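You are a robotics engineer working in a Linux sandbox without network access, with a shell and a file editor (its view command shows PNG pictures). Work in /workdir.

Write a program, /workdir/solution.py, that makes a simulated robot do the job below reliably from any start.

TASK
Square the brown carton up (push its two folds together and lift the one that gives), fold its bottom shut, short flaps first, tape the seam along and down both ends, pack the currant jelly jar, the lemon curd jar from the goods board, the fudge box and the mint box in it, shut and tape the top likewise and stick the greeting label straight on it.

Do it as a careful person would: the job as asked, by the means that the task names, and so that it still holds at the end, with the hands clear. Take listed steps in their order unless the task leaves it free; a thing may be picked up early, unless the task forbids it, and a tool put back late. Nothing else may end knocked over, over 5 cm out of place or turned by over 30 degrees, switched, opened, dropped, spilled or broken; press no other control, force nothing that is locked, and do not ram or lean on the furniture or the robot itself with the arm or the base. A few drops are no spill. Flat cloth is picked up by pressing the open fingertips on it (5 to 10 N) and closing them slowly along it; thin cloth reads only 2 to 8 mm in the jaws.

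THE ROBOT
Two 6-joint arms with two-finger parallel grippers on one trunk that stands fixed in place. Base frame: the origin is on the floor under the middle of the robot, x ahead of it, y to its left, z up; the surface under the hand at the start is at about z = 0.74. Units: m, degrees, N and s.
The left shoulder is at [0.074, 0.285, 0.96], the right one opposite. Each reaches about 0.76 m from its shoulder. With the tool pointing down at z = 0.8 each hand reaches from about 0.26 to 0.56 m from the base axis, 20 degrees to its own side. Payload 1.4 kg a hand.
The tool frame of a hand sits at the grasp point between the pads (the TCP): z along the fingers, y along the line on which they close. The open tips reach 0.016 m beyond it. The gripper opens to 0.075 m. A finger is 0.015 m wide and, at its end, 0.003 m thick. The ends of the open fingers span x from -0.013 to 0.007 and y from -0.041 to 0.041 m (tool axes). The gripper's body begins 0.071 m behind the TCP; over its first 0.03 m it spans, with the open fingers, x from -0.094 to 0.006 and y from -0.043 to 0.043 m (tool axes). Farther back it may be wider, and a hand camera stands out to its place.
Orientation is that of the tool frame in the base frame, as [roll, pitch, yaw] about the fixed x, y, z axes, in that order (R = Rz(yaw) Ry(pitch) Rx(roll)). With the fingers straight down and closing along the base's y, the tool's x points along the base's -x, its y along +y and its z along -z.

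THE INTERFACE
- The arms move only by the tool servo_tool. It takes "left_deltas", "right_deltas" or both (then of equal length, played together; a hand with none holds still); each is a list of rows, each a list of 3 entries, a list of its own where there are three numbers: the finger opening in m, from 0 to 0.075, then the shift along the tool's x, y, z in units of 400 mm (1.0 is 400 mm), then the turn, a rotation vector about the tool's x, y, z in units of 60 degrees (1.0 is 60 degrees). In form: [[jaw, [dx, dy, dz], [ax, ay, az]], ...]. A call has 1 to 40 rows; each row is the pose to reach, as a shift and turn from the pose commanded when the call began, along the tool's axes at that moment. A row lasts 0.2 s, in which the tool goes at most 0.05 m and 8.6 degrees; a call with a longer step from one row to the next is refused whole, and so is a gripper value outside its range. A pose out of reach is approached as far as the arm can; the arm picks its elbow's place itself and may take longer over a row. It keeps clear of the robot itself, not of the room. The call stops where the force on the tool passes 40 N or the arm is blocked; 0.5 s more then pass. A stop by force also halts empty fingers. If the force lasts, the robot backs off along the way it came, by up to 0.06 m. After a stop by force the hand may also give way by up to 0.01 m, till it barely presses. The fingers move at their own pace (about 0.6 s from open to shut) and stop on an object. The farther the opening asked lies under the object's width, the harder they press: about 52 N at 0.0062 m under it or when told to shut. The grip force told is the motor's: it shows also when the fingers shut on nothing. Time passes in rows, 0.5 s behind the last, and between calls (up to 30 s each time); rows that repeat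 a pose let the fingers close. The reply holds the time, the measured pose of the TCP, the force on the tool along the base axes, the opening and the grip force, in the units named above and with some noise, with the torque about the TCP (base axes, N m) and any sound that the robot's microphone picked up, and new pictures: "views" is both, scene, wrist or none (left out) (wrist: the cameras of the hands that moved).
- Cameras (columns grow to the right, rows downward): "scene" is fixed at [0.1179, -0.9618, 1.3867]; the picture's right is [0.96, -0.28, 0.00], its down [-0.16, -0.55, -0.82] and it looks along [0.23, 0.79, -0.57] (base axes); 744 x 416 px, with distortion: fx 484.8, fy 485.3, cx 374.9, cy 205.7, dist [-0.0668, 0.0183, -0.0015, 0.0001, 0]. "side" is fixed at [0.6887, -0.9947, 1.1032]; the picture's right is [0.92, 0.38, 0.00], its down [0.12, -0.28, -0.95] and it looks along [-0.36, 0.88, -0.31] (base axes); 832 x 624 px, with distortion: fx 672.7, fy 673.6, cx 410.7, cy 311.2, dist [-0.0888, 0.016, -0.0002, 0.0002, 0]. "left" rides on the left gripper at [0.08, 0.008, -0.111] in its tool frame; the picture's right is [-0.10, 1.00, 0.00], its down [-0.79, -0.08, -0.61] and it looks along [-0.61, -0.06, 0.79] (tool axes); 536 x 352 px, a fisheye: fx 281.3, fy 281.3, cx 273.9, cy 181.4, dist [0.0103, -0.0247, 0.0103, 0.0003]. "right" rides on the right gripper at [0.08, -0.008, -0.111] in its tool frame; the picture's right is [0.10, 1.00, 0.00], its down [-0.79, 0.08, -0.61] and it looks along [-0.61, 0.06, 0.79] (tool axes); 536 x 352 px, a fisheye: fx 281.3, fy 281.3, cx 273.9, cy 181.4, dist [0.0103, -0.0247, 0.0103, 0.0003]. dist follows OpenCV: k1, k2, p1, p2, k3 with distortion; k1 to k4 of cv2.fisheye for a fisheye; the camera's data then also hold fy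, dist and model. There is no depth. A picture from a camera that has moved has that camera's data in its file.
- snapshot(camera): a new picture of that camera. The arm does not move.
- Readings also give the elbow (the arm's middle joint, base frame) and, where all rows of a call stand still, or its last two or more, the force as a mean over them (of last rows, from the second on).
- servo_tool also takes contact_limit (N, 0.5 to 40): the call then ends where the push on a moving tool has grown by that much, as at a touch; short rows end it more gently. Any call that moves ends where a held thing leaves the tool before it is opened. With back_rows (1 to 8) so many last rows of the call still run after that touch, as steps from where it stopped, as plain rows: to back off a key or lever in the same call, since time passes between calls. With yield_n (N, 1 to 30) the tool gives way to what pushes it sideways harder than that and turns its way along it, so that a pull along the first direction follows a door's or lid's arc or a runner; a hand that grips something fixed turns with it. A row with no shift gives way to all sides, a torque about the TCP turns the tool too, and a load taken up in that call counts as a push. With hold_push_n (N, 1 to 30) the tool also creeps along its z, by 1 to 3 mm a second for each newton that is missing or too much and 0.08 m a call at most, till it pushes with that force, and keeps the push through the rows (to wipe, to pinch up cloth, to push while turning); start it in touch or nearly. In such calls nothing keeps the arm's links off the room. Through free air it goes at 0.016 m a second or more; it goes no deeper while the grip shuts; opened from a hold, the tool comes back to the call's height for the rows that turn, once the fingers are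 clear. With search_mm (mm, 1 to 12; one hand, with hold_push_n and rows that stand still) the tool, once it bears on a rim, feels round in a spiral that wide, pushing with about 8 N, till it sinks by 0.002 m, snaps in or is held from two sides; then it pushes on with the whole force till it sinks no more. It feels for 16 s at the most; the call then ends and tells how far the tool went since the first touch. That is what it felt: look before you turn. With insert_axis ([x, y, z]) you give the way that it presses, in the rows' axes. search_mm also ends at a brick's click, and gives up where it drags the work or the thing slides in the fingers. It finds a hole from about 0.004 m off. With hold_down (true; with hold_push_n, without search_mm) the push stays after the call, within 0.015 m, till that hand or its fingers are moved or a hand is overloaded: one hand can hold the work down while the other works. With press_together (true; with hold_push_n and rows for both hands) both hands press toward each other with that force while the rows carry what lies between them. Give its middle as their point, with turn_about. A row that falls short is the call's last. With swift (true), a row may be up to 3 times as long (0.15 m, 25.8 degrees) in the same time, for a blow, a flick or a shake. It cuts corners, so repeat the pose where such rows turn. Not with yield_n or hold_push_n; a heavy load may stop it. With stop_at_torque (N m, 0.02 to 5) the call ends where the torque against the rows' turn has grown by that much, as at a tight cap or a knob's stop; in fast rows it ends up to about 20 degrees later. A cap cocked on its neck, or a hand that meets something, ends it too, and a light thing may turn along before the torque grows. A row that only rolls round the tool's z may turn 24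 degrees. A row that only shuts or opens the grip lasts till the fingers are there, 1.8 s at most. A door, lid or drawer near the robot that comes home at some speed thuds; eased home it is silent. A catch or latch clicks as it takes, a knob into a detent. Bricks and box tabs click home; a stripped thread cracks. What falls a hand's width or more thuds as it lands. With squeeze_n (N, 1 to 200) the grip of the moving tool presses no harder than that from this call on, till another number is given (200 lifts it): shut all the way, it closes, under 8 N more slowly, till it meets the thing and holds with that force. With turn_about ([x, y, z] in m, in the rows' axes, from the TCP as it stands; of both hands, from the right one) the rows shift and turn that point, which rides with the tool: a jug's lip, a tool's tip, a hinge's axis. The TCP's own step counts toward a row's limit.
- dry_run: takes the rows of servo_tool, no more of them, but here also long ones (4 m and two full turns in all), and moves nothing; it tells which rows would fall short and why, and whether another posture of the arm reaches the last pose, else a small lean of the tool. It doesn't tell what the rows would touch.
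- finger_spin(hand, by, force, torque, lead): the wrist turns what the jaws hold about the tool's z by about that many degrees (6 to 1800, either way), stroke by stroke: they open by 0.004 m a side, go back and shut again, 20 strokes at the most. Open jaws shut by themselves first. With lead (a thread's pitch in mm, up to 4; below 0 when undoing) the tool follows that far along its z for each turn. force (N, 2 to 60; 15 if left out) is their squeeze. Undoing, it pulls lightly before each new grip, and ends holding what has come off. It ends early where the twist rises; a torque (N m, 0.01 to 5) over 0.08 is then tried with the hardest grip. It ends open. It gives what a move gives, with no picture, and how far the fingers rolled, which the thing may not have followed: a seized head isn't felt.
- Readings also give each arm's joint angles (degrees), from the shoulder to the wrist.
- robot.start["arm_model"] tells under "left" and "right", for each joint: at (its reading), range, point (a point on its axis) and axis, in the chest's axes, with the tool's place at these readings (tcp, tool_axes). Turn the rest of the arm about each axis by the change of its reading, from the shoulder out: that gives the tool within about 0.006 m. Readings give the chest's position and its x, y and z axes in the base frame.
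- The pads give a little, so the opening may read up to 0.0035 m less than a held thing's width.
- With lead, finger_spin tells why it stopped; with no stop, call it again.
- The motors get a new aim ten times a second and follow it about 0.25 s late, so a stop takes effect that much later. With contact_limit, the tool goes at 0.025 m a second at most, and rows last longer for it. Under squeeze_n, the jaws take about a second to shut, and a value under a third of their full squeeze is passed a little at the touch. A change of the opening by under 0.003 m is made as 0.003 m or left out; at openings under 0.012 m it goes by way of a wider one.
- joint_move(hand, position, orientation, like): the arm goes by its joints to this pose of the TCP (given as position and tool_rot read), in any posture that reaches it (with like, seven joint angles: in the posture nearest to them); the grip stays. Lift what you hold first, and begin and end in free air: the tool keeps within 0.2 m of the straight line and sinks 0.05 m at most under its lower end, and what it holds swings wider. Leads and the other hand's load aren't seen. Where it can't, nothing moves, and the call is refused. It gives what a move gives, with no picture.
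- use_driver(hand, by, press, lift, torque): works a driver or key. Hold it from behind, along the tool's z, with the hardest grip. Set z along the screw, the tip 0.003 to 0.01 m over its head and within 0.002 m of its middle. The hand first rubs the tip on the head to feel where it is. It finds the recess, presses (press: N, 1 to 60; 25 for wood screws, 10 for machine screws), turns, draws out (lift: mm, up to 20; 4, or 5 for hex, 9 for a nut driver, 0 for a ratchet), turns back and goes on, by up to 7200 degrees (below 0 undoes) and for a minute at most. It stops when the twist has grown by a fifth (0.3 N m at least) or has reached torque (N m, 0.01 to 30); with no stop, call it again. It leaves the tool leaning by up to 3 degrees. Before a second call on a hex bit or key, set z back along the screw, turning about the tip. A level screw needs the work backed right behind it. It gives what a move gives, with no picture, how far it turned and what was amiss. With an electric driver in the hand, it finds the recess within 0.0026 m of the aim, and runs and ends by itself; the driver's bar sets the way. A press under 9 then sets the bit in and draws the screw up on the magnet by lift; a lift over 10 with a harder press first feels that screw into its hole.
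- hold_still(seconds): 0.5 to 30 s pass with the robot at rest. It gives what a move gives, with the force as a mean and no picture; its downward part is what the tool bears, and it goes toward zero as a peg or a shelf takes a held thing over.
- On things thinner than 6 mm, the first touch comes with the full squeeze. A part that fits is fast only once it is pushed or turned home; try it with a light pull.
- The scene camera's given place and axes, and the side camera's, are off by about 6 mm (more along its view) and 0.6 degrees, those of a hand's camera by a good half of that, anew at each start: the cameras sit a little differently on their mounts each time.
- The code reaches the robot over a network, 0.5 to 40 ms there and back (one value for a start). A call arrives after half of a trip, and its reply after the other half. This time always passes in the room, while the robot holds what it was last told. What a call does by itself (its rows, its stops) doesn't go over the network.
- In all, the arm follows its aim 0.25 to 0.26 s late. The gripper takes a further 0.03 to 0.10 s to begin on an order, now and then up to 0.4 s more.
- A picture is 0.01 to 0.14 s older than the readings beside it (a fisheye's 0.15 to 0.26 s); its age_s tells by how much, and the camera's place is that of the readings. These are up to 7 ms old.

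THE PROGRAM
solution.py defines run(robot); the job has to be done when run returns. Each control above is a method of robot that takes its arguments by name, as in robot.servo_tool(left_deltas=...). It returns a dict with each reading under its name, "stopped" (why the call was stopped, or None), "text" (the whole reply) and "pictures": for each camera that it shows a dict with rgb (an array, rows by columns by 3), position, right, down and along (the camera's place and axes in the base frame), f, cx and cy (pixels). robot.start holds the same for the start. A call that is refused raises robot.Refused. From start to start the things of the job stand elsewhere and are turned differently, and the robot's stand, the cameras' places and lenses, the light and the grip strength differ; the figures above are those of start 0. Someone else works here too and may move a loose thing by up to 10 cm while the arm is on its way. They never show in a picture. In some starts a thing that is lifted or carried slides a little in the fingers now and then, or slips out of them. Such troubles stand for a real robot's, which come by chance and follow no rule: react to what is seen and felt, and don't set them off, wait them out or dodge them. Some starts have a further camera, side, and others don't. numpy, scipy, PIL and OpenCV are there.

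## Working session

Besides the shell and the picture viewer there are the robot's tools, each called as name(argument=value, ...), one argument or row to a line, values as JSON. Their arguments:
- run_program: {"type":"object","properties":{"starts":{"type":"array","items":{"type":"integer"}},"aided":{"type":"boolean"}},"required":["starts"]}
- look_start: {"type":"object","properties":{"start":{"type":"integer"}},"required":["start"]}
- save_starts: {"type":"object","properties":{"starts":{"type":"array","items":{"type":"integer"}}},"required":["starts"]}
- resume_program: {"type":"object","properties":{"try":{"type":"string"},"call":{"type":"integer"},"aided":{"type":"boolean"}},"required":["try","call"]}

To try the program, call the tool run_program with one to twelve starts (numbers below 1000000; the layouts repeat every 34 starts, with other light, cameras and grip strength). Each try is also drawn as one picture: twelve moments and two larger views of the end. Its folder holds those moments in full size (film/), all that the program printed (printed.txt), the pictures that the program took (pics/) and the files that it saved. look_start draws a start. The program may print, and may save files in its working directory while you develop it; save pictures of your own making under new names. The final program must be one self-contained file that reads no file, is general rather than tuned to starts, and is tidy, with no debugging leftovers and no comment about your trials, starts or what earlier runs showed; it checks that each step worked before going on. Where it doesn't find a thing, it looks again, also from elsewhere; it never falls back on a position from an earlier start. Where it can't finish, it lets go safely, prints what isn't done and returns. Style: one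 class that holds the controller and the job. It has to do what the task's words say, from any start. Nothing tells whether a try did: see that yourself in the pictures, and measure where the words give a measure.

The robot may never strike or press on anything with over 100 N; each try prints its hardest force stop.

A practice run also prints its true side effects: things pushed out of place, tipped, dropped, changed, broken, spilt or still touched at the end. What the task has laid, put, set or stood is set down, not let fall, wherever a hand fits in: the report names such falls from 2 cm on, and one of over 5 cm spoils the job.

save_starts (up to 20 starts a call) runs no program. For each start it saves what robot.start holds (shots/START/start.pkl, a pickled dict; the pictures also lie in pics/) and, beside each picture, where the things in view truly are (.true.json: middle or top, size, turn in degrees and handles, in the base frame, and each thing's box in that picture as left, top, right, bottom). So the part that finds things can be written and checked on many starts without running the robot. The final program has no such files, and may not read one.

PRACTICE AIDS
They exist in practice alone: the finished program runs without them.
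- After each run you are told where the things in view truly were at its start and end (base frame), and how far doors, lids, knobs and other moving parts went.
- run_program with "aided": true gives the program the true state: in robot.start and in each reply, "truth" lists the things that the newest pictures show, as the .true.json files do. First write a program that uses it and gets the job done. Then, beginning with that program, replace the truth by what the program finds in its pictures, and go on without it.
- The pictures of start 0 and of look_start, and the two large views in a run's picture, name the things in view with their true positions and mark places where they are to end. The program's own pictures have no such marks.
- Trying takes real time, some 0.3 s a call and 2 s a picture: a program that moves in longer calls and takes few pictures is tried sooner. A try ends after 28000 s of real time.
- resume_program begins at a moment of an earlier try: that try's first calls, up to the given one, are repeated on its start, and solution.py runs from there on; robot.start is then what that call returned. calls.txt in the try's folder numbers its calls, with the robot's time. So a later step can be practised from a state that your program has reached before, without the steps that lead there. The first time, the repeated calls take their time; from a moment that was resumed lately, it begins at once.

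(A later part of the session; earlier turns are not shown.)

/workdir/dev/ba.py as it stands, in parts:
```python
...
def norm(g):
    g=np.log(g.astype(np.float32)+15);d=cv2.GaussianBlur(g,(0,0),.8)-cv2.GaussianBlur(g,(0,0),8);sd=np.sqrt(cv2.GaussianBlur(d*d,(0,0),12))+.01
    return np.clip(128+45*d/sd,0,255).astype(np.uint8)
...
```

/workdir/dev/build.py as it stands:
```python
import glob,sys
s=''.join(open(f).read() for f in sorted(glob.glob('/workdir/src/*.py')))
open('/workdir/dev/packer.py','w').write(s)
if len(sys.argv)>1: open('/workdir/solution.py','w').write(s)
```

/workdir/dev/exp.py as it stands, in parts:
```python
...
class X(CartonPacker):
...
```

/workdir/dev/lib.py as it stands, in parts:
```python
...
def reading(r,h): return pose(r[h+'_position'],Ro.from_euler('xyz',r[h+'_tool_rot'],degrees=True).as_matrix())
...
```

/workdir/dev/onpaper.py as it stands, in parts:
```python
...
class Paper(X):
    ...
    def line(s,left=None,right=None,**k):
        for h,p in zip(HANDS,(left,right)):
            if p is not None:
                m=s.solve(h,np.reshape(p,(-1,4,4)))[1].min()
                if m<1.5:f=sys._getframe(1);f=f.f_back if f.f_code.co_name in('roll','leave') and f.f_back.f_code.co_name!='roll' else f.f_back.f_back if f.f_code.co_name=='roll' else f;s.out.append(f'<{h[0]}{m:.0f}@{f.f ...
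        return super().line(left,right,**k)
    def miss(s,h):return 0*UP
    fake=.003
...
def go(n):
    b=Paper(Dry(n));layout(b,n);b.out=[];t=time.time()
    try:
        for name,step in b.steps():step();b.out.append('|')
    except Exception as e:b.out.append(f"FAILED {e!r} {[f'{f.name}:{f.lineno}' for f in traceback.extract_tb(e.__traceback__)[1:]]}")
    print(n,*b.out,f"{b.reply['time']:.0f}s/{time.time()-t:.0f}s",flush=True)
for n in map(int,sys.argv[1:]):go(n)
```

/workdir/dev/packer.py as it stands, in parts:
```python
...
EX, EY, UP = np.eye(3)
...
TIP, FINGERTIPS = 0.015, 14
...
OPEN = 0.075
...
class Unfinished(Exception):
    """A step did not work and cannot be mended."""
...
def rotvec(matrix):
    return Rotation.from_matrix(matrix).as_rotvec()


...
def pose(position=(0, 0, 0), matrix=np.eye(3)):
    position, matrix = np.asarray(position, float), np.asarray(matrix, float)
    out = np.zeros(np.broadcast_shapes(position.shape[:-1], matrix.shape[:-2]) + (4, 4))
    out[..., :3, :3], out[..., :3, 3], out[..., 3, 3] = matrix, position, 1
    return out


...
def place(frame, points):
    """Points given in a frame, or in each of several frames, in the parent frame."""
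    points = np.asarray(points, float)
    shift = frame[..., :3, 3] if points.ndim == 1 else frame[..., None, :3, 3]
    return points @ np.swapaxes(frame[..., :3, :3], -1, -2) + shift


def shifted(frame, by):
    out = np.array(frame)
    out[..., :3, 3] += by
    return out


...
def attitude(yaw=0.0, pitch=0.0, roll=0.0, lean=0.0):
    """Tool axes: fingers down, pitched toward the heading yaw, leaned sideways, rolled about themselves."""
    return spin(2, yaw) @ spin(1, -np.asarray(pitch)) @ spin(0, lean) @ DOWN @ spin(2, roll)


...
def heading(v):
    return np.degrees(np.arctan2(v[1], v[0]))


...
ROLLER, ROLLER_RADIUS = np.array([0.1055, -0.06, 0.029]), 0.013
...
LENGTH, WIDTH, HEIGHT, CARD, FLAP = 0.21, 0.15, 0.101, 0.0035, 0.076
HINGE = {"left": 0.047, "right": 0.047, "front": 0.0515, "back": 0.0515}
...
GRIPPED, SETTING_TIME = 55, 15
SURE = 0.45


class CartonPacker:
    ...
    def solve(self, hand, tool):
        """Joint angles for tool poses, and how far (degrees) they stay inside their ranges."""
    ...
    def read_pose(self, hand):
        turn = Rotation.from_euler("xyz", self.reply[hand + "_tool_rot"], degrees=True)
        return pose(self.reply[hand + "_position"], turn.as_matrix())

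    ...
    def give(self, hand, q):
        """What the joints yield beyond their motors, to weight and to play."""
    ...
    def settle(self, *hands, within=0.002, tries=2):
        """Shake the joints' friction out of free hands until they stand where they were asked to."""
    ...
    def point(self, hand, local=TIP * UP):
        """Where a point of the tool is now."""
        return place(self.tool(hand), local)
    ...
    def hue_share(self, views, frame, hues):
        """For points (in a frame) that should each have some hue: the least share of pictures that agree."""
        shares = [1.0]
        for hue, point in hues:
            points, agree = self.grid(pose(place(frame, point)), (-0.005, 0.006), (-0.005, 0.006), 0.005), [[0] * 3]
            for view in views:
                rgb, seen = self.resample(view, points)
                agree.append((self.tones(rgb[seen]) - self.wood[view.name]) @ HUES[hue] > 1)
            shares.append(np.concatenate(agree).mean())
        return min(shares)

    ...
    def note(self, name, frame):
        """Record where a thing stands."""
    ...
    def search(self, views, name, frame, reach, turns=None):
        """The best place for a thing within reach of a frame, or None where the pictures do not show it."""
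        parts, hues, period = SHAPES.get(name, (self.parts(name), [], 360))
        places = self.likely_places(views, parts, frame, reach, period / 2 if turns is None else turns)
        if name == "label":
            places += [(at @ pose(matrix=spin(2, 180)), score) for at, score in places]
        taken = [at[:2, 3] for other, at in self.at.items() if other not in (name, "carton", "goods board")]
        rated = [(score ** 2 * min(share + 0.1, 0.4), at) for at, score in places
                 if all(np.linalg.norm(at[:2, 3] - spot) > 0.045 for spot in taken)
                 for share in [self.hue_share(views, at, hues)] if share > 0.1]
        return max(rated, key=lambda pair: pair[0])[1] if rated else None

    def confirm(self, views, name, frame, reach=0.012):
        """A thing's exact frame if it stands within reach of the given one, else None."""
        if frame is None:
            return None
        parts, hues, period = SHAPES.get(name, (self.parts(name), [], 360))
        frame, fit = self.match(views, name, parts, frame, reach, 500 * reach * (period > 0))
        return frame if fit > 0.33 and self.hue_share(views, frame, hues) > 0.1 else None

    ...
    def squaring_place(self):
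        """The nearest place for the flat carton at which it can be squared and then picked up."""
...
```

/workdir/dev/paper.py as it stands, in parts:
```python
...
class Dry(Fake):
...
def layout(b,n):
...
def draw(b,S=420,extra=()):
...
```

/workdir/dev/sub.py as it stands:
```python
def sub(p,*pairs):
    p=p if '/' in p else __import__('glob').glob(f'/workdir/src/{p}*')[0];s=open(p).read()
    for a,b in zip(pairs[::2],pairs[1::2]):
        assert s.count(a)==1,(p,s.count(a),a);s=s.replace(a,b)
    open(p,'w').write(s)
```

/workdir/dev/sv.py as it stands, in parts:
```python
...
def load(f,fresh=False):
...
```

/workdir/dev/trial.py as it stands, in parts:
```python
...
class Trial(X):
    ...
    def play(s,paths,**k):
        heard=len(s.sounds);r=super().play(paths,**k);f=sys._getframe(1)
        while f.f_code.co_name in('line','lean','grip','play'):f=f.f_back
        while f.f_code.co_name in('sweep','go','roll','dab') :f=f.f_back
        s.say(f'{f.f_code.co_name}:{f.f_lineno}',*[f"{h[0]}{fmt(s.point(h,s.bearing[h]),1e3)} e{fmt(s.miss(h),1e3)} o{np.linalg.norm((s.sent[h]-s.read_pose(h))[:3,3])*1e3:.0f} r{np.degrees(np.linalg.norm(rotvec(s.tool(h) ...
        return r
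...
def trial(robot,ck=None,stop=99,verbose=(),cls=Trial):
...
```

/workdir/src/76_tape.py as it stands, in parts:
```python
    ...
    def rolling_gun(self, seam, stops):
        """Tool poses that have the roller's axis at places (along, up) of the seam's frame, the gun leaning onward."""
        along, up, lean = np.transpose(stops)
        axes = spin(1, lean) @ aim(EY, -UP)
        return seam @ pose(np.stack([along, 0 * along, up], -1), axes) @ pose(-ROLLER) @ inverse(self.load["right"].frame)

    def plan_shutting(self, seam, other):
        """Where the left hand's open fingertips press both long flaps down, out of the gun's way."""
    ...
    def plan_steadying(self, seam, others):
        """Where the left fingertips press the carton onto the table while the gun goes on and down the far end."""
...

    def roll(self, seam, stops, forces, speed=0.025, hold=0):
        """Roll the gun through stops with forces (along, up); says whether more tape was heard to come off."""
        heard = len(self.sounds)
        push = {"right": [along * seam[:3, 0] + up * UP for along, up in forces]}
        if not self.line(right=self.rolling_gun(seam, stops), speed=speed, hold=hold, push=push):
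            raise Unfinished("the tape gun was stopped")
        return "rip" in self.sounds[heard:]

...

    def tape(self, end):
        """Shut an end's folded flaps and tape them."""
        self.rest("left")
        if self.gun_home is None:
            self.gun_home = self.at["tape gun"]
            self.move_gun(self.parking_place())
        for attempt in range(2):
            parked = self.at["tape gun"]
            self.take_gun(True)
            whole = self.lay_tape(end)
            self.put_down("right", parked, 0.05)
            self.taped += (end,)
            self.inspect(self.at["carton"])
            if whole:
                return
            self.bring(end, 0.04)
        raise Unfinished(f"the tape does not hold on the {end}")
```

```bash
cd /workdir; d=$(ls -d runs/*_start27 | tail -1); grep -A60 '^\[239' $d/log.txt | grep -v None | cut -c1-130 | sed -n '5,32p;40,52p'; grep -n "ck\|rip\|snap" runs/051_start3/printed.txt | cut -c1-120| head -20; grep -B1 -A1 "rip" runs/051_start3/printed.txt | cut -c1-140 | head -20
```

```text
[244] 603s lay_tape:1779 l[442 -94 924] e[0 -1 3] o93 r1 w26.2 
[245] 604s lay_tape:1785 r[548 -260 874] e[2 0 -0] o48 r0 w21.8 
[248] 610s <genexpr>:1788 r[528 -230 871] e[-7 13 -3] o37 r2 w21.8 rip 
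[249] 612s lay_tape:1789 r[528 -225 916] e[-7 17 2] o44 r3 w21.8 
[250] 615s lay_tape:1791 r[529 -230 917] e[1 2 1] o44 r1 w21.8 
[251] 617s lay_tape:1792 r[518 -214 943] e[1 -0 3] o45 r0 w21.8 
[252] 618s lay_tape:1794 r[509 -214 927] e[-7 -0 -5] o33 r2 w21.8 
[253] 620s <genexpr>:1795 r[510 -213 928] e[-6 -1 -5] o2 r1 w21.8 snap rip 
[254] 625s lay_tape:1796 r[465 -136 928] e[-8 8 -5] o24 r2 w21.8 rip rip rip 
[255] 626s lay_tape:1797 l[442 -93 926] e[-0 -0 -6] o10 r1 w26.2 
[256] 627s lay_tape:1798 l[427 -68 959] e[1 -1 -1] o4 r0 w26.2 
[257] 633s lay_tape:1801 l[471 -27 941] e[1 1 1] o8 r0 w0.0 
[258] 634s lay_tape:1802 l[470 -28 924] e[0 -0 5] o11 r0 w0.0 
[259] 636s lay_tape:1803 l[470 -29 926] e[-1 -1 6] o73 r1 w0.0 
[261] 646s lay_tape:1804 r[392 -16 893] e[-17 23 -40] o25 r7 w21.8 rip rip rip rip rip rip 
[262] 648s lay_tape:1805 l[471 -28 926] e[1 1 7] o78 r1 w0.0 r[402 -31 910] e[-7 9 -23] o32 r3 w21.8 
[263] 651s lay_tape:1807 r[399 -72 928] e[0 -48 16] o13 r9 w21.8 snap 
[264] 655s <genexpr>:1808 r[408 -88 924] e[9 -64 54] o19 r14 w21.8 
[265] 656s <genexpr>:1808 r[405 -103 924] e[6 -80 55] o16 r17 w21.8 
[266] 657s <genexpr>:1808 r[402 -121 925] e[3 -98 56] o9 r21 w21.8 
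[267] 660s lay_tape:1811 r[415 -114 925] e[17 -91 55] o13 r18 w21.8 
[268] 663s lay_tape:1814 r[383 -0 969] e[0 -2 -1] o38 r1 w21.8 rip 
[269] 664s lay_tape:1816 l[470 -30 925] e[0 -1 5] o11 r1 w0.0 
[270] 665s lay_tape:1817 l[469 -28 940] e[-1 0 -5] o10 r1 w0.0 
[271] 668s rest:607 l[356 443 969] e[-2 2 1] o3 r0 w0.0 
[273] 680s put_down:1718 r[249 -600 785] e[-2 1 1] o17 r1 w21.8 snap 
[274] 681s put_down:1720 r[250 -602 759] e[-1 -0 3] o11 r0 w21.8 
[275] 682s put_down:1722 r[249 -602 756] e[-1 -0 1] o10 r0 w21.8 
[284] 708s pinch:1863 l[407 -35 848] e[1 1 1] o4 r0 w0.0 r[529 -219 842] e[-1 -1 -5] o8 r1 w0.0 
[285] 710s pinch:1864 l[406 -35 847] e[0 2 -0] o51 r1 w0.0 r[528 -218 845] e[-2 -0 -2] o43 r1 w0.0 
[286] 711s pinch:1867 l[399 -54 849] e[-1 -0 2] o55 r0 w0.0 r[515 -239 842] e[-4 -0 -5] o42 r1 w0.0 
[287] 712s pinch:1867 l[390 -72 848] e[-2 -0 1] o57 r0 w0.0 r[504 -259 845] e[-3 0 -2] o40 r1 w0.0 
[288] 713s pinch:1868 l[393 -71 849] e[-0 0 2] o4 r0 w0.0 r[505 -260 845] e[-3 -1 -2] o4 r1 w0.0 
[289] 714s pinch:1869 l[382 -53 845] e[-0 1 -2] o3 r1 w0.0 r[518 -276 849] e[-0 0 2] o5 r0 w0.0 
[290] 717s lookout:1112 l[351 -103 1029] e[-2 2 -2] o5 r0 w0.0 
[292] 721s lookout:1112 r[412 -271 1033] e[-1 1 0] o1 r0 w0.0 
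[293] 721s inspect(2) [448 -166 867] 121 err [-5 0 1] [-0 0 0] shear 2/1 fit 0.61 bl90/90 br90/90 bf90/90 bb90/90
[293] 721s FAILED taping its bottom Unfinished('the tape does not hold on the bottom') ['<lambda>:2077', 'tape:1837']
[293] 721s real 1096 cpu 14 CK failed
10:   [161] None ['heard: rip']
12:   [162] None ['heard: rip']
24:   [172] None ['heard: rip']
28:   [175] None ['heard: rip']
31:   [177] None ['heard: rip']
[160] 34 [-117.   -4.  -31.] F [-3. -0. -6.]
   [161] None ['heard: rip']
[161] 26 [-117.   -4.  -22.] F [-4. -0. -8.]
   [162] None ['heard: rip']
[162] 18 [-117.   -4.  -14.] F [-4. -1. -5.]
--
[171] 4 [-101.    4.    9.] F [-1. -2. -0.]
   [172] None ['heard: rip']
[172] 12 [-85.   3.   9.] F [-2.  0. -0.]
--
[174] 28 [-70.   3.   9.] F [-2. -3.  1.]
   [175] None ['heard: rip']
[175] 36 [-61.   3.   9.] F [-2. -2.  2.]
[176] 44 [-53.   3.   9.] F [-0. -3.  0.]
   [177] None ['heard: rip']
[177] 52 [-46.   3.   9.] F [-1. -2. -0.]
```

```bash
cd /workdir; ls runs/072_start27/pics | head -30 | tr '\n' ' '; python3 - <<'E'
from PIL import Image
import glob
fs=sorted(glob.glob('/workdir/runs/072_start27/pics/*right.png'))
fs=[fs[i] for i in (1,2,5,6)] if len(fs)>6 else fs
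print(fs)
im=Image.new('RGB',(536*2,352*2))
for i,f in enumerate(fs):im.paste(Image.open(f),(536*(i%2),352*(i//2)))
im.save('tmp/m1.png')
E
```

```text
165_right.json 165_right.png 169_right.json 169_right.png 172_right.json 172_right.png 174_right.json 174_right.png 178_right.json 178_right.png 182_right.json 182_right.png 184_right.json 184_right.png 196_right.json 196_right.png 199_right.json 199_right.png 201_right.json 201_right.png 204_right.json 204_right.png 258_left.json 258_left.png 260_right.json 260_right.png 262_right.json 262_right.png 265_right.json 265_right.png ['/workdir/runs/072_start27/pics/169_right.png', '/workdir/runs/072_start27/pics/172_right.png', '/workdir/runs/072_start27/pics/182_right.png', '/workdir/runs/072_start27/pics/184_right.png']
```

View /workdir/tmp/m1.png

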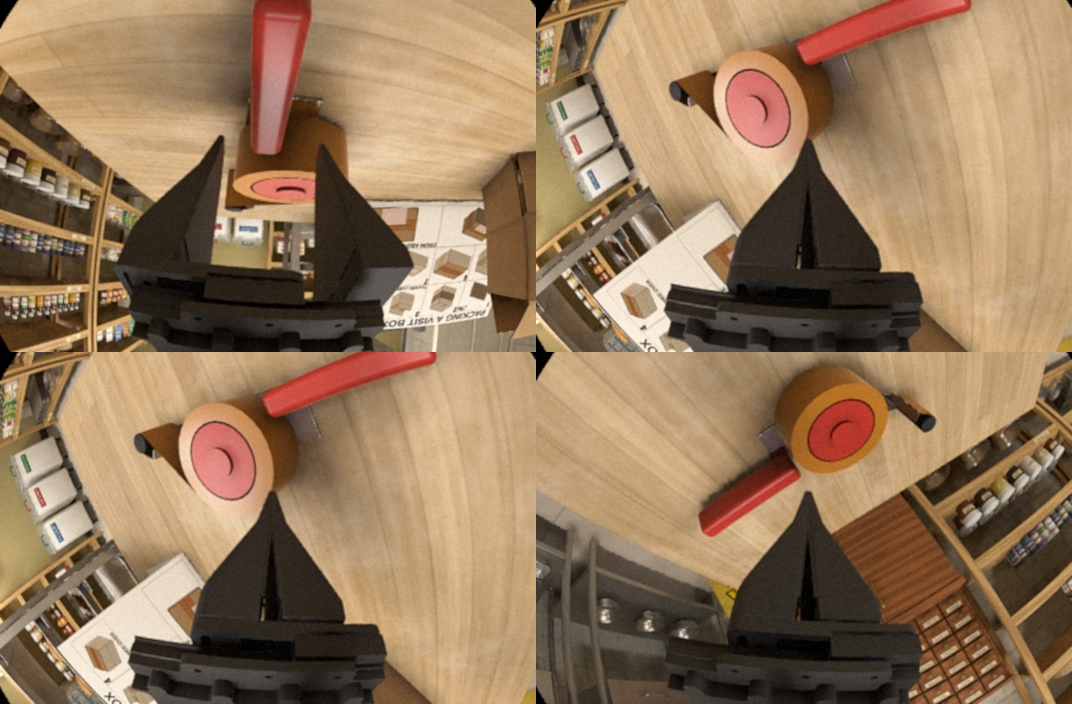

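```bash
cd /workdir; python3 - <<'E'
import sys;sys.path.insert(0,'dev')
from sub import sub
s=open('src/76_tape.py').read()
a=s.index('    def roll(self');b=s.index('    def tape(self')
s=s[:a]+'''    def roll(self, seam, stops, speed=0.025, hold=0):
        """Move the gun through stops; says how many stretches of tape were heard to come off."""
        heard = len(self.sounds)
        if not self.line(right=self.rolling_gun(seam, stops), speed=speed, hold=hold):
            raise Unfinished("the tape gun was stopped")
        return self.sounds[heard:].count("rip")

    def bear(self, seam, onward, down):
        """Press the roller on the carton while the left hand holds against it; says whether tape came off."""
        heard, force = len(self.sounds), onward * seam[:3, 0]
        self.lean(left=-HOLDING * UP - 0.7 * force, right=force - down * UP, rows=5)
        return "rip" in self.sounds[heard:]

    def stamp(self, seam, stop, onward, down):
        """Bring the roller up to the carton and press until the tape takes."""
        self.settle("right", within=0.003)
        self.roll(seam, [stop], 0.02)
        return any(self.bear(seam, force * onward, force * down) for force in (6, 6.5, 8))

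    def shut(self, end, seam, hold):
        """Press the long flaps flat with the left fingertips."""
        self.settle("left")
        self.line(left=shifted(hold, 0.02 * UP), speed=0.04, push={"left": -5 * UP})
        self.jaw["left"] = 0.026
        self.line(left=shifted(hold, 0.002 * UP), speed=0.02, hold=3, push={"left": -HOLDING * UP})
        if self.miss("left")[2] > 0.012:
            raise Unfinished("the flaps do not go down")
        self.bends.update({(end, side): 90.0 for side in HINGE})
        self.note("carton", self.at["carton"])

    def lay_tape(self, end):
        """Run the gun up one end wall, along the seam and down the other, and cut; says whether all was laid."""
        seam, r = self.seam(end), ROLLER_RADIUS
        edge, onward = LENGTH / 2 + CARD, seam[:3, 0]
        wall, first, last, deep, high = edge + r, 15, 52, -0.044, -0.011
        hold = self.plan_shutting(seam, self.solve("right", self.rolling_gun(seam, [(-0.025, r, first)]))[0][0]).tool
        self.go("left", shifted(hold, 0.08 * UP), OPEN)
        self.go("right", self.rolling_gun(seam, [(-wall - 0.025, deep, first)])[0])
        self.shut(end, seam, hold)
        self.bearing["right"] = place(self.load["right"].frame, ROLLER)
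        heard = len(self.sounds)
        laid = [self.stamp(seam, (-wall, deep, first), 1, 0)]
        seam = shifted(seam, np.clip(self.miss("right") @ onward - 0.003, -0.01, 0.015) * onward)
        laid.append(self.roll(seam, [(-wall, high, first)], 0.02, 1))
        self.bear(seam, 0, 0)
        self.roll(seam, [(-wall - 0.004, high, first), (-wall, r + 0.004, first), (-edge + 0.008, r + 0.01, first)], 0.04)
        laid.append(self.stamp(seam, (-edge + 0.008, r, first), 0, 1))
        self.bear(seam, 0.8, 7)
        rest = [(-0.02, r, first + 5), (0.04, r, 38), (edge + 0.008, r, last), (wall, deep, last), (wall + 0.01, deep, 28)]
        laid.append(self.roll(seam, rest[:1]))
        self.line(left=shifted(hold, 0.012 * UP), speed=0.02, push={"left": 0 * UP})
        self.line(left=shifted(hold, 0.04 * UP + 0.03 * onward))
        steady = self.plan_steadying(seam, self.solve("right", self.rolling_gun(seam, rest))[0]).tool
        self.go("left", shifted(steady, 0.02 * UP), 0)
        self.line(left=steady, speed=0.025)
        self.bear(seam, 0.8, 7)
        laid.append(self.roll(seam, rest[1:3], hold=1))
        self.bear(seam, 0, 0)
        self.roll(seam, [(wall + 0.012, r, last), (wall + 0.012, high, last)], 0.04)
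        laid.append(self.stamp(seam, (wall, high, last), -1, 0))
        seam = shifted(seam, np.clip(self.miss("right") @ onward + 0.003, -0.015, 0.01) * onward)
        laid.append(self.roll(seam, [(wall, deep - 0.004, last)], 0.02, 1))
        whole = all(laid) and "snap" not in self.sounds[heard:]
        heard = len(self.sounds)
        for lean in (42, 36, 30, 24, 18):
            self.roll(seam, [(wall + 0.0003 * (42 - lean), deep - 0.004, lean)], 0.02, 1)
            if "snap" in self.sounds[heard:]:
                break
        self.bear(seam, 0, 0)
        self.roll(seam, [(wall + 0.03, deep, 35), (wall + 0.03, 0.05, 35)], 0.06)
        self.bearing["right"] = TIP * UP
        self.lean(left=0 * UP)
        self.line(left=shifted(steady, 0.025 * UP))
        self.rest("left")
        return whole

'''+s[b:]
open('src/76_tape.py','w').write(s)
sub('00_','SURE = 0.45','SURE = 0.45\nHOLDING = 8.5')
sub('50_','''        """For points (in a frame) that should each have some hue: the least share of pictures that agree."""
        shares = [1.0]''','''        """For those in view of some points (in a frame) that should each have a hue: the share of pictures that agree."""
        shares = []''','''            shares.append(np.concatenate(agree).mean())
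        return min(shares)''','''            shares += [np.concatenate(agree).mean()] * (sum(map(len, agree)) > 3)
        return shares or [0.0 if hues else 1.0]''')
sub('55_',"for share in [self.hue_share(views, at, hues)]","for share in [min(self.hue_share(views, at, hues))]","self.hue_share(views, frame, hues) > 0.1","max(self.hue_share(views, frame, hues)) > 0.1")
sub('dev/trial.py',"*1e3:.0f} r{","*1e3:.0f}/{np.degrees(np.linalg.norm(rotvec(s.sent[h][:3,:3]@s.read_pose(h)[:3,:3].T))):.0f} r{","'roll','dab'","'roll','dab','bear','stamp','<genexpr>'")
sub('dev/onpaper.py',"    def miss(s,h)","    def stamp(s,*a):super().stamp(*a);return True\n    def miss(s,h)")
E
cat > dev/t41.py <<'E'
import sys;sys.path.insert(0,'/workdir/dev')
from paper import *
b=X(Dry(10));layout(b,10);print(b.edge,b.at['carton'][:3,3],heading(b.at['carton'][:3,0]))
cv2.imwrite('tmp/m1.png',draw(b,600))
o=b.plan_squaring;c=b.plan_carry
def f(fr):
    p=o(fr);print(fr[:2,3].round(2),round(heading(fr[:3,0])),round(p.worth*1e3),end='; ',flush=True);return p
def g(*a):
    p=c(*a);print('carry',round(p.worth*1e3),end='; ',flush=True);return p
b.plan_squaring=f;b.plan_carry=g
print(b.squaring_place())
E
OMP_NUM_THREADS=1 timeout 60 python3 dev/t41.py | cut -c1-1500
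```

```text
0.31701100943666544 [ 0.5328 -0.2902  0.7461] -118.00000000000001
[ 0.53 -0.29] -118 8; carry 10; [[-0.4695  0.      0.8829  0.5328]
 [-0.8829 -0.     -0.4695 -0.2902]
 [ 0.     -1.      0.      0.7461]
 [ 0.      0.      0.      1.    ]]
```

View /workdir/tmp/m1.png

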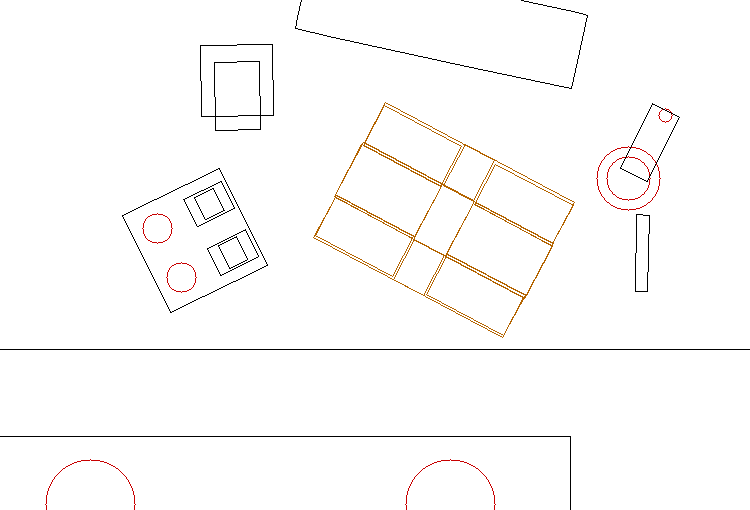

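```bash
cd /workdir; OMP_NUM_THREADS=1 timeout 100 python3 dev/onpaper.py 27 | cut -c1-300; sed -i 's/^for n in map(int,sys.argv\[1:\]):go(n)/import faulthandler\nfor n in map(int,sys.argv[1:]):faulthandler.dump_traceback_later(240,exit=True);go(n)/' dev/onpaper.py; (OMP_NUM_THREADS=1 python3 dev/onpaper.py 10 > tmp/p1.txt 2>&1 &); cat > solution.py <<'E'
import sys;sys.path.insert(0,'/workdir/dev')
from trial import *
def run(robot):
    trial(robot,{27:'071/s3'} if robot.start['time']>0 else None,stop=4 if robot.start['time']>0 else 99)
E
```

```text
27 | squa8 | carrR10 | creaR8 creaR7 hold8 long12 long12 | gunR12 gunR12 shut12 stea16 | pinc12 pinc12 | packR8 | packR1 | packL7 packR3 | packL8 packR-5 | creaR12 creaR0 hold8 long6 long12 | gunR12 shut12 stea18 | labeL6 | gunR12 | | 916s/46s
```

resume_program(
  try="071_start27",
  call=136,
  aided=true,
)

```text
start 27: the program ran to its end; ended at 560 s after 84 calls; force stops 0; side effects: none; picture: runs/073_start27/film.png
truly, at the start (base frame, m): brown carton middle [0.479, -0.176, 0.742], turned -99.0 degrees; currant jelly jar middle [0.366, 0.055, 0.784], turned 92.0 degrees; brown carton inside top [0.435, -0.169, 0.818], turned -99.0 degrees; lemon curd jar middle [0.364, 0.145, 0.784], turned 92.0 degrees; fudge box middle [0.461, 0.058, 0.769], turned 92.0 degrees; mint box middle [0.459, 0.148, 0.769], turned 92.0 degrees; greeting label middle [0.61, 0.105, 0.815], turned -98.0 degrees; brown carton front bottom flap middle [0.391, -0.163, 0.742], turned to 0.0 degrees (shut 90.0, open 0.0); brown carton left bottom flap middle [0.399, -0.133, 0.748], turned to 0.0 degrees (shut 90.0, open 0.0); brown carton back bottom flap middle [0.368, -0.311, 0.751], turned to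 0.0 degrees (shut 90.0, open 0.0); brown carton left wall middle [0.483, -0.146, 0.748], turned to 2.0 degrees (shut 90.0, open 0.0); brown carton right bottom flap middle [0.368, -0.341, 0.744], turned to -0.0 degrees (shut 90.0, open 0.0); brown carton back wall middle [0.456, -0.324, 0.751], turned to 178.0 degrees (shut 90.0, open 0.0); brown carton right wall middle [0.452, -0.354, 0.744], turned to 2.0 degrees (shut 90.0, open 0.0); brown carton left top flap middle [0.567, -0.159, 0.748], turned to 0.0 degrees (shut 90.0, open 0.0); brown carton front top flap middle [0.567, -0.189, 0.742], turned to 0.0 degrees (shut 90.0, open 0.0)
truly, at the end (base frame, m): brown carton middle [0.402, 0.11, 0.874], turned 144.0 degrees; currant jelly jar middle [0.263, 0.179, 0.766], turned 44.0 degrees; brown carton inside top [0.355, 0.046, 0.915], turned 144.0 degrees; lemon curd jar middle [0.345, 0.21, 0.781], turned 71.0 degrees; fudge box middle [0.468, 0.11, 0.769], turned 53.0 degrees; mint box middle [0.461, 0.175, 0.769], turned 88.0 degrees; greeting label middle [0.61, 0.105, 0.815], turned -98.0 degrees; brown carton front bottom flap middle [0.382, 0.083, 0.947], turned to 51.6 degrees (shut 90.0, open 0.0); brown carton left bottom flap middle [0.411, 0.006, 0.919], turned to 87.1 degrees (shut 90.0, open 0.0); brown carton back bottom flap middle [0.327, 0.007, 0.942], turned to 51.6 degrees (shut 90.0, open 0.0); brown carton back wall middle [0.312, -0.014, 0.866], turned to 90.1 degrees (shut 90.0, open 0.0); brown carton right bottom flap middle [0.299, 0.086, 0.919], turned to 87.1 degrees (shut 90.0, open 0.0); brown carton left wall middle [0.443, -0.014, 0.87], turned to 89.9 degrees (shut 90.0, open 0.0); brown carton right wall middle [0.27,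 0.11, 0.87], turned to 89.9 degrees (shut 90.0, open 0.0); brown carton back top flap middle [0.315, -0.01, 0.778], turned to 1.3 degrees (shut 90.0, open 0.0); brown carton left top flap middle [0.445, -0.01, 0.785], turned to 1.4 degrees (shut 90.0, open 0.0)
truly, parts that move: brown carton front bottom flap turns from 90 (shut) to 0 (open) degrees: 0 at the start, 0 to 90.3 on the way, 51.6 at the end; brown carton left bottom flap turns from 90 (shut) to 0 (open) degrees: 0 at the start, 0 to 90 on the way, 87.1 at the end; brown carton back bottom flap turns from 90 (shut) to 0 (open) degrees: 0 at the start, 0 to 90.3 on the way, 51.6 at the end; brown carton left wall turns from 90 (shut) to 0 (open) degrees: 2 at the start, 2 to 89.9 on the way, 89.9 at the end; brown carton right bottom flap turns from 90 (shut) to 0 (open) degrees: -0 at the start, -0 to 90 on the way, 87.1 at the end; brown carton back wall turns from 90 (shut) to 0 (open) degrees: 178 at the start, 90.1 to 178 on the way, 90.1 at the end; brown carton right wall turns from 90 (shut) to 0 (open) degrees: 2 at the start, 2 to 89.9 on the way, 89.9 at the end; brown carton left top flap turns from 90 (shut) to 0 (open) degrees: 0 at the start, 0 to 5.6 on the way, 1.4 at the end
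[165] 429s lay_tape:1804 l[458 -123 942] e[-1 -1 -0] o0/0 r0 w26.5 r[490 -236 878] e[-0 1 0] o0/0 r0 w21.8 snap STOP stopped in row 5 (left hand): the arm was blocked (hand on something outside); the commanded pose is now the measured one
[220] 560s inspect(7) [476 -152 867] 119 err [119 -200 -3] [-2 2 -25] shear 2/0 fit 0.13 bl90/87 br90/87 bf90/52 bb90/52
[220] 560s FAILED taping its bottom Unfinished('the carton is not as it should be') ['<lambda>:2092', 'tape:1848', 'inspect:38', 'inspect:1251']
```

```bash
cd /workdir; cat tmp/p1.txt | cut -c1-200 | head; d=$(ls -d runs/*_start27 | tail -1); grep -A60 'lay_tape' $d/log.txt | grep -v None | cut -c1-150 | head -42
```

```text
10 | squa8 | carrL10 | creaR8 creaR7 hold8 long12 long12 | gunR12 gunR12 shut12 stea12 | pinc12 pinc12 | packR8 | packL8 packR1 | packL8 packR-2 | packL8 packR-8 | creaR12 creaR0 hold8 long5 long12 | 
[155] 404s lay_tape:1796 l[447 -104 1001] e[-2 0 1] o5/1 r0 w74.9 
[156] 411s lay_tape:1797 r[554 -259 1064] e[0 1 -4] o52/11 r1 w21.8 
[157] 413s shut:1782 l[447 -105 945] e[-1 -1 5] o58/9 r1 w75.0 
[158] 415s shut:1784 l[448 -106 925] e[-1 -2 3] o89/15 r1 w26.5 
[161] 421s lay_tape:1801 r[536 -257 877] e[0 0 2] o48/10 r0 w21.8 
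[162] 423s lay_tape:1801 l[449 -112 924] e[0 -8 2] o68/12 r2 w26.5 r[514 -225 870] e[-21 33 -6] o35/6 r6 w21.8 
[163] 424s lay_tape:1801 l[450 -113 925] e[1 -10 3] o68/12 r2 w26.5 r[513 -221 869] e[-22 37 -7] o35/6 r7 w21.8 rip 
[164] 427s lay_tape:1803 r[507 -218 899] e[-21 27 -10] o47/8 r6 w21.8 rip rip 
   [165] stopped in row 5 (left hand): the arm was blocked (hand on something outside); the commanded pose is now the measured one ['heard: snap']
[165] 429s lay_tape:1804 l[458 -123 942] e[-1 -1 -0] o0/0 r0 w26.5 r[490 -236 878] e[-0 1 0] o0/0 r0 w21.8 snap STOP stopped in row 5 (left hand): the
[166] 432s lay_tape:1805 r[544 -224 976] e[26 2 33] o19/2 r7 w21.8 
[169] 438s lay_tape:1806 r[528 -226 947] e[11 -0 14] o15/2 r3 w21.8 
[170] 439s lay_tape:1806 l[448 -110 924] e[-12 12 -18] o65/11 r5 w26.4 r[489 -229 900] e[-29 -3 -33] o2/1 r6 w21.8 
[171] 441s lay_tape:1806 l[447 -110 924] e[-12 12 -19] o65/11 r5 w26.5 r[486 -230 895] e[-32 -4 -38] o1/1 r7 w21.8 
[172] 442s lay_tape:1806 l[447 -110 924] e[-12 12 -19] o65/11 r5 w26.5 r[478 -235 886] e[-40 -9 -47] o5/2 r9 w21.8 
[173] 444s lay_tape:1807 l[447 -111 924] e[-12 11 -18] o63/10 r5 w26.5 r[477 -233 885] e[-40 -7 -48] o8/2 r9 w21.8 
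[174] 448s lay_tape:1809 r[458 -231 890] e[-20 -75 -42] o43/12 r14 w21.8 
[175] 450s lay_tape:1810 l[450 -101 937] e[2 3 5] o2/1 r1 w26.5 
[176] 451s lay_tape:1811 l[430 -69 947] e[-4 9 -13] o14/4 r4 w26.5 
[177] 458s lay_tape:1813 l[468 -26 934] e[-11 15 -5] o18/5 r5 w0.0 
[178] 459s lay_tape:1814 l[472 -25 928] e[-7 16 8] o21/3 r3 w0.0 
[179] 461s lay_tape:1815 l[463 -11 847] e[-16 30 -73] o24/5 r14 w0.0 r[446 -182 885] e[-32 -26 -48] o14/4 r9 w21.8 
[181] 472s lay_tape:1816 r[428 -74 924] e[17 -37 -9] o47/11 r8 w21.8 
[182] 473s lay_tape:1817 l[464 -5 845] e[-15 35 -75] o28/5 r14 w0.0 r[430 -62 943] e[19 -25 10] o23/6 r8 w21.8 
[183] 475s lay_tape:1818 r[431 -49 949] e[28 -27 40] o35/9 r10 w21.8 
[186] 480s lay_tape:1819 r[422 -25 919] e[13 8 10] o32/11 r6 w21.8 
[187] 482s lay_tape:1819 l[462 -4 844] e[-17 36 -76] o23/3 r14 w0.0 r[422 -67 933] e[14 -34 24] o36/13 r8 w21.8 
[188] 483s lay_tape:1819 l[462 -4 844] e[-18 37 -75] o23/3 r13 w0.0 r[421 -87 934] e[13 -55 25] o31/12 r10 w21.8 
[189] 485s lay_tape:1819 l[458 -2 844] e[-22 38 -76] o25/4 r15 w0.0 r[418 -122 931] e[9 -90 22] o13/6 r18 w21.8 
[190] 488s lay_tape:1821 r[429 -141 901] e[13 -95 29] o26/7 r19 w21.8 
[191] 490s lay_tape:1825 r[423 -147 878] e[7 -102 6] o17/5 r19 w21.8 
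[192] 492s lay_tape:1825 r[420 -147 870] e[5 -102 -2] o17/5 r19 w21.8 
[193] 494s lay_tape:1825 r[418 -146 866] e[4 -103 -6] o15/5 r18 w21.8 
[194] 495s lay_tape:1825 r[416 -141 859] e[2 -100 -13] o14/5 r17 w21.8 
[195] 497s lay_tape:1825 r[412 -133 854] e[-0 -94 -18] o14/4 r16 w21.8 
[196] 499s lay_tape:1828 l[458 -7 840] e[-21 33 -80] o31/6 r15 w0.0 r[390 -56 844] e[-23 -17 -27] o31/7 r6 w21.8 
[197] 502s lay_tape:1829 r[385 -32 947] e[-17 -12 -23] o28/6 r5 w21.8 
[198] 504s lay_tape:1831 l[465 -21 885] e[-15 20 -35] o37/7 r8 w0.0 
[199] 504s lay_tape:1832 l[469 -24 917] e[-10 16 -27] o35/7 r7 w0.0 
[200] 515s rest:608 l[346 450 995] e[-12 9 26] o28/6 r6 w0.0 
[202] 527s put_down:1719 r[292 -605 780] e[42 -3 -4] o37/2 r5 w21.8 
[204] 530s put_down:1721 r[300 -607 761] e[50 -6 5] o40/3 r7 w21.8 
```

```bash
cd /workdir
cat > solution.py <<'E'
import sys;sys.path.insert(0,'/workdir/dev')
from exp import *
import time
def run(robot):
    b=X(robot)
    def jm(h,T):
        t=time.time();b.reply=robot.joint_move(hand=h,position=T[:3,3].tolist(),orientation=Rotation.from_matrix(T[:3,:3]).as_euler('xyz',degrees=True).tolist(),like=list(b.reply[h+'_joint angles']))
        b.sent[h]=T;print('jm',round(time.time()-t,1),b.reply['time'],b.reply['stopped'],(b.read_pose(h)-T)[:3,3]*1e3)
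    h='right'
    for d in([.03,0,0],[0,0,.03],[0,0,0]):
        T=shifted(b.read_pose(h),np.array(d));jm(h,T);b.goal[h]=b.solve(h,T)[0];b.goal[h]+=b.give(h,b.goal[h]);b.sense[h]*=0
        b.settle(h,within=0,tries=1);print('after dither',(b.read_pose(h)-T)[:3,3]*1e3)
    print(b.reply['text'])
    T=pose([.45,-.3,.76],attitude(0,20));b.line(right=T,speed=.15);b.line(right=shifted(T,-.006*UP),speed=.02)
    for F in(8,12,16,20,24):
        r=b.lean(right=-F*UP);print(F,r,np.linalg.norm((b.sent[h]-b.read_pose(h))[:3,3]).round(3),b.point(h))
        if not r:break
    print(b.reply['text'])
    jm(h,b.read_pose(h));jm(h,shifted(b.read_pose(h),-.02*UP))
E
```

```text
(no output)
```

run_program(
  starts=[1],
)

```text
start 1: the program ran to its end; ended at 18 s after 14 calls; force stops 0; side effects: visit carton back is still touched; picture: runs/074_start1/film.png
truly, at the start (base frame, m): brown carton middle [0.463, -0.175, 0.742], turned -98.0 degrees; currant jelly jar middle [0.531, 0.016, 0.784], turned -179.0 degrees; brown carton inside top [0.418, -0.169, 0.818], turned -98.0 degrees; lemon curd jar middle [0.441, 0.014, 0.784], turned -179.0 degrees; fudge box middle [0.529, 0.111, 0.769], turned -179.0 degrees; mint box middle [0.439, 0.109, 0.769], turned -179.0 degrees; greeting label middle [0.646, 0.109, 0.815], turned -83.0 degrees; brown carton front bottom flap middle [0.375, -0.163, 0.742], turned to 0.0 degrees (shut 90.0, open 0.0); brown carton left bottom flap middle [0.383, -0.134, 0.748], turned to 0.0 degrees (shut 90.0, open 0.0); brown carton back bottom flap middle [0.354, -0.312, 0.751], turned to 0.0 degrees (shut 90.0, open 0.0); brown carton left wall middle [0.467, -0.145, 0.748], turned to 2.0 degrees (shut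 90.0, open 0.0); brown carton right bottom flap middle [0.354, -0.342, 0.744], turned to -0.0 degrees (shut 90.0, open 0.0); brown carton back wall middle [0.442, -0.324, 0.751], turned to 178.0 degrees (shut 90.0, open 0.0); brown carton right wall middle [0.438, -0.354, 0.744], turned to 2.0 degrees (shut 90.0, open 0.0); brown carton left top flap middle [0.551, -0.157, 0.748], turned to 0.0 degrees (shut 90.0, open 0.0); brown carton front top flap middle [0.551, -0.187, 0.742], turned to 0.0 degrees (shut 90.0, open 0.0)
truly, at the end (base frame, m): brown carton middle [0.463, -0.176, 0.745], turned -98.0 degrees; currant jelly jar middle [0.531, 0.016, 0.784], turned -179.0 degrees; brown carton inside top [0.418, -0.172, 0.822], turned -98.0 degrees; lemon curd jar middle [0.441, 0.014, 0.784], turned -179.0 degrees; fudge box middle [0.529, 0.111, 0.769], turned -179.0 degrees; mint box middle [0.439, 0.109, 0.769], turned -179.0 degrees; greeting label middle [0.646, 0.109, 0.815], turned -83.0 degrees; brown carton back wall middle [0.443, -0.324, 0.749], turned to 178.0 degrees (shut 90.0, open 0.0); brown carton right wall middle [0.439, -0.354, 0.742], turned to 2.0 degrees (shut 90.0, open 0.0); brown carton back top flap middle [0.531, -0.336, 0.749], turned to 0.0 degrees (shut 90.0, open 0.0); brown carton back bottom flap middle [0.355, -0.313, 0.749], turned to 0.0 degrees (shut 90.0, open 0.0); brown carton right top flap middle [0.523, -0.365, 0.742], turned to 0.1 degrees (shut 90.0, open 0.0); brown carton right bottom flap middle [0.355, -0.343, 0.742], turned to 0.0 degrees (shut 90.0, open 0.0); brown carton left wall middle [0.466, -0.146, 0.753], turned to 2.0 degrees (shut 90.0, open 0.0); brown carton front bottom flap middle [0.374,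 -0.164, 0.745], turned to -0.0 degrees (shut 90.0, open 0.0); brown carton left top flap middle [0.551, -0.157, 0.753], turned to 0.0 degrees (shut 90.0, open 0.0)
truly, parts that move: brown carton front bottom flap turns from 90 (shut) to 0 (open) degrees: 0 at the start, 0 to 0 on the way, -0 at the end; brown carton left bottom flap turns from 90 (shut) to 0 (open) degrees: 0 at the start, 0 to 0 on the way, 0 at the end; brown carton back bottom flap turns from 90 (shut) to 0 (open) degrees: 0 at the start, 0 to 0 on the way, 0 at the end; brown carton left wall turns from 90 (shut) to 0 (open) degrees: 2 at the start, 2 to 2 on the way, 2 at the end; brown carton right bottom flap turns from 90 (shut) to 0 (open) degrees: -0 at the start, -0 to -0 on the way, 0 at the end; brown carton back wall turns from 90 (shut) to 0 (open) degrees: 178 at the start, 178 to 178 on the way, 178 at the end; brown carton right wall turns from 90 (shut) to 0 (open) degrees: 2 at the start, 2 to 2 on the way, 2 at the end; brown carton left top flap turns from 90 (shut) to 0 (open) degrees: 0 at the start, 0 to 0 on the way, 0 at the end
jm 0.9 0.9 None [-1.6  1.1  0.7]
after dither [-2.   0.2 -2.9]
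jm 0.7 3.6 None [-1.2 -0.6  1.4]
after dither [-1.5 -0.7 -0.3]
jm 1.1 6.2 None [0. 0. 0.]
after dither [0. 0. 0.]
time: 6.2
left_position: [0.2751, 0.4487, 0.976]
left_tool_rot: [179.3, -0.2, -179.8]
left_ft_force: [-0.8, 0.6, -0.5]
left_torque: [0.01, -0.01, 0.0]
left_width: 0.0749
left_grasp_force: 0.1
left_joint angles: [-29.5, 5.7, 0.0, 99.6, 74.6, 90.7, -29.3]
left_elbow: [0.0999, 0.3231, 1.223]
right_position: [0.3659, -0.199, 1.0037]
right_tool_rot: [179.8, -1.0, -179.7]
right_ft_force: [0.4, -0.1, 0.0]
right_torque: [-0.04, 0.0, 0.0]
right_width: 0.0749
right_grasp_force: 0.2
right_joint angles: [15.9, 21.9, 0.0, 73.1, 85.9, 89.6, 15.6]
right_elbow: [0.174, -0.2668, 1.2049]
chest position: [-0.0, -0.0001, 0.9601]
chest axes: [[1.0, 0.0, 0.0], [0.0, 1.0, 0.0], [0.0, 0.0, 1.0]]
8 True 0.045 [ 0.455  -0.2968  0.7508]
12 True 0.061 [ 0.4555 -0.2964  0.7504]
16 True 0.076 [ 0.4557 -0.2964  0.7507]
20 True 0.087 [ 0.4521 -0.2962  0.747 ]
24 True 0.101 [ 0.4511 -0.2957  0.7456]
time: 16.4
left_position: [0.2752, 0.4487, 0.976]
left_tool_rot: [179.3, -0.2, -179.8]
left_ft_force: [-0.8, -0.7, 0.5]
left_torque: [0.0, -0.02, -0.01]
left_width: 0.0749
left_grasp_force: 0.0
left_joint angles: [-29.5, 5.7, 0.0, 99.6, 74.6, 90.7, -29.3]
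left_elbow: [0.0999, 0.3231, 1.223]
right_position: [0.4443, -0.2966, 0.7589]
right_tool_rot: [179.9, 18.8, -179.8]
right_ft_force: [-3.7, 2.1, 29.4]
right_torque: [-0.54, -0.04, -0.16]
right_width: 0.0745
right_grasp_force: 0.1
right_joint angles: [0.5, 34.4, 0.0, 114.0, 12.8, 90.0, 0.3]
right_elbow: [0.2291, -0.2989, 1.178]
right joints allow a turn about the tool's z of: [120.0, -120.0]
chest position: [-0.0004, 0.0002, 0.9601]
chest axes: [[1.0, 0.0, 0.0005], [0.0, 1.0, -0.0004], [-0.0005, 0.0004, 1.0]]
jm 1.7 17.2 None [ 7.6 -0.4  9.1]
jm 1.0 17.9 None [ 0.1 -0.1 18.9]
```

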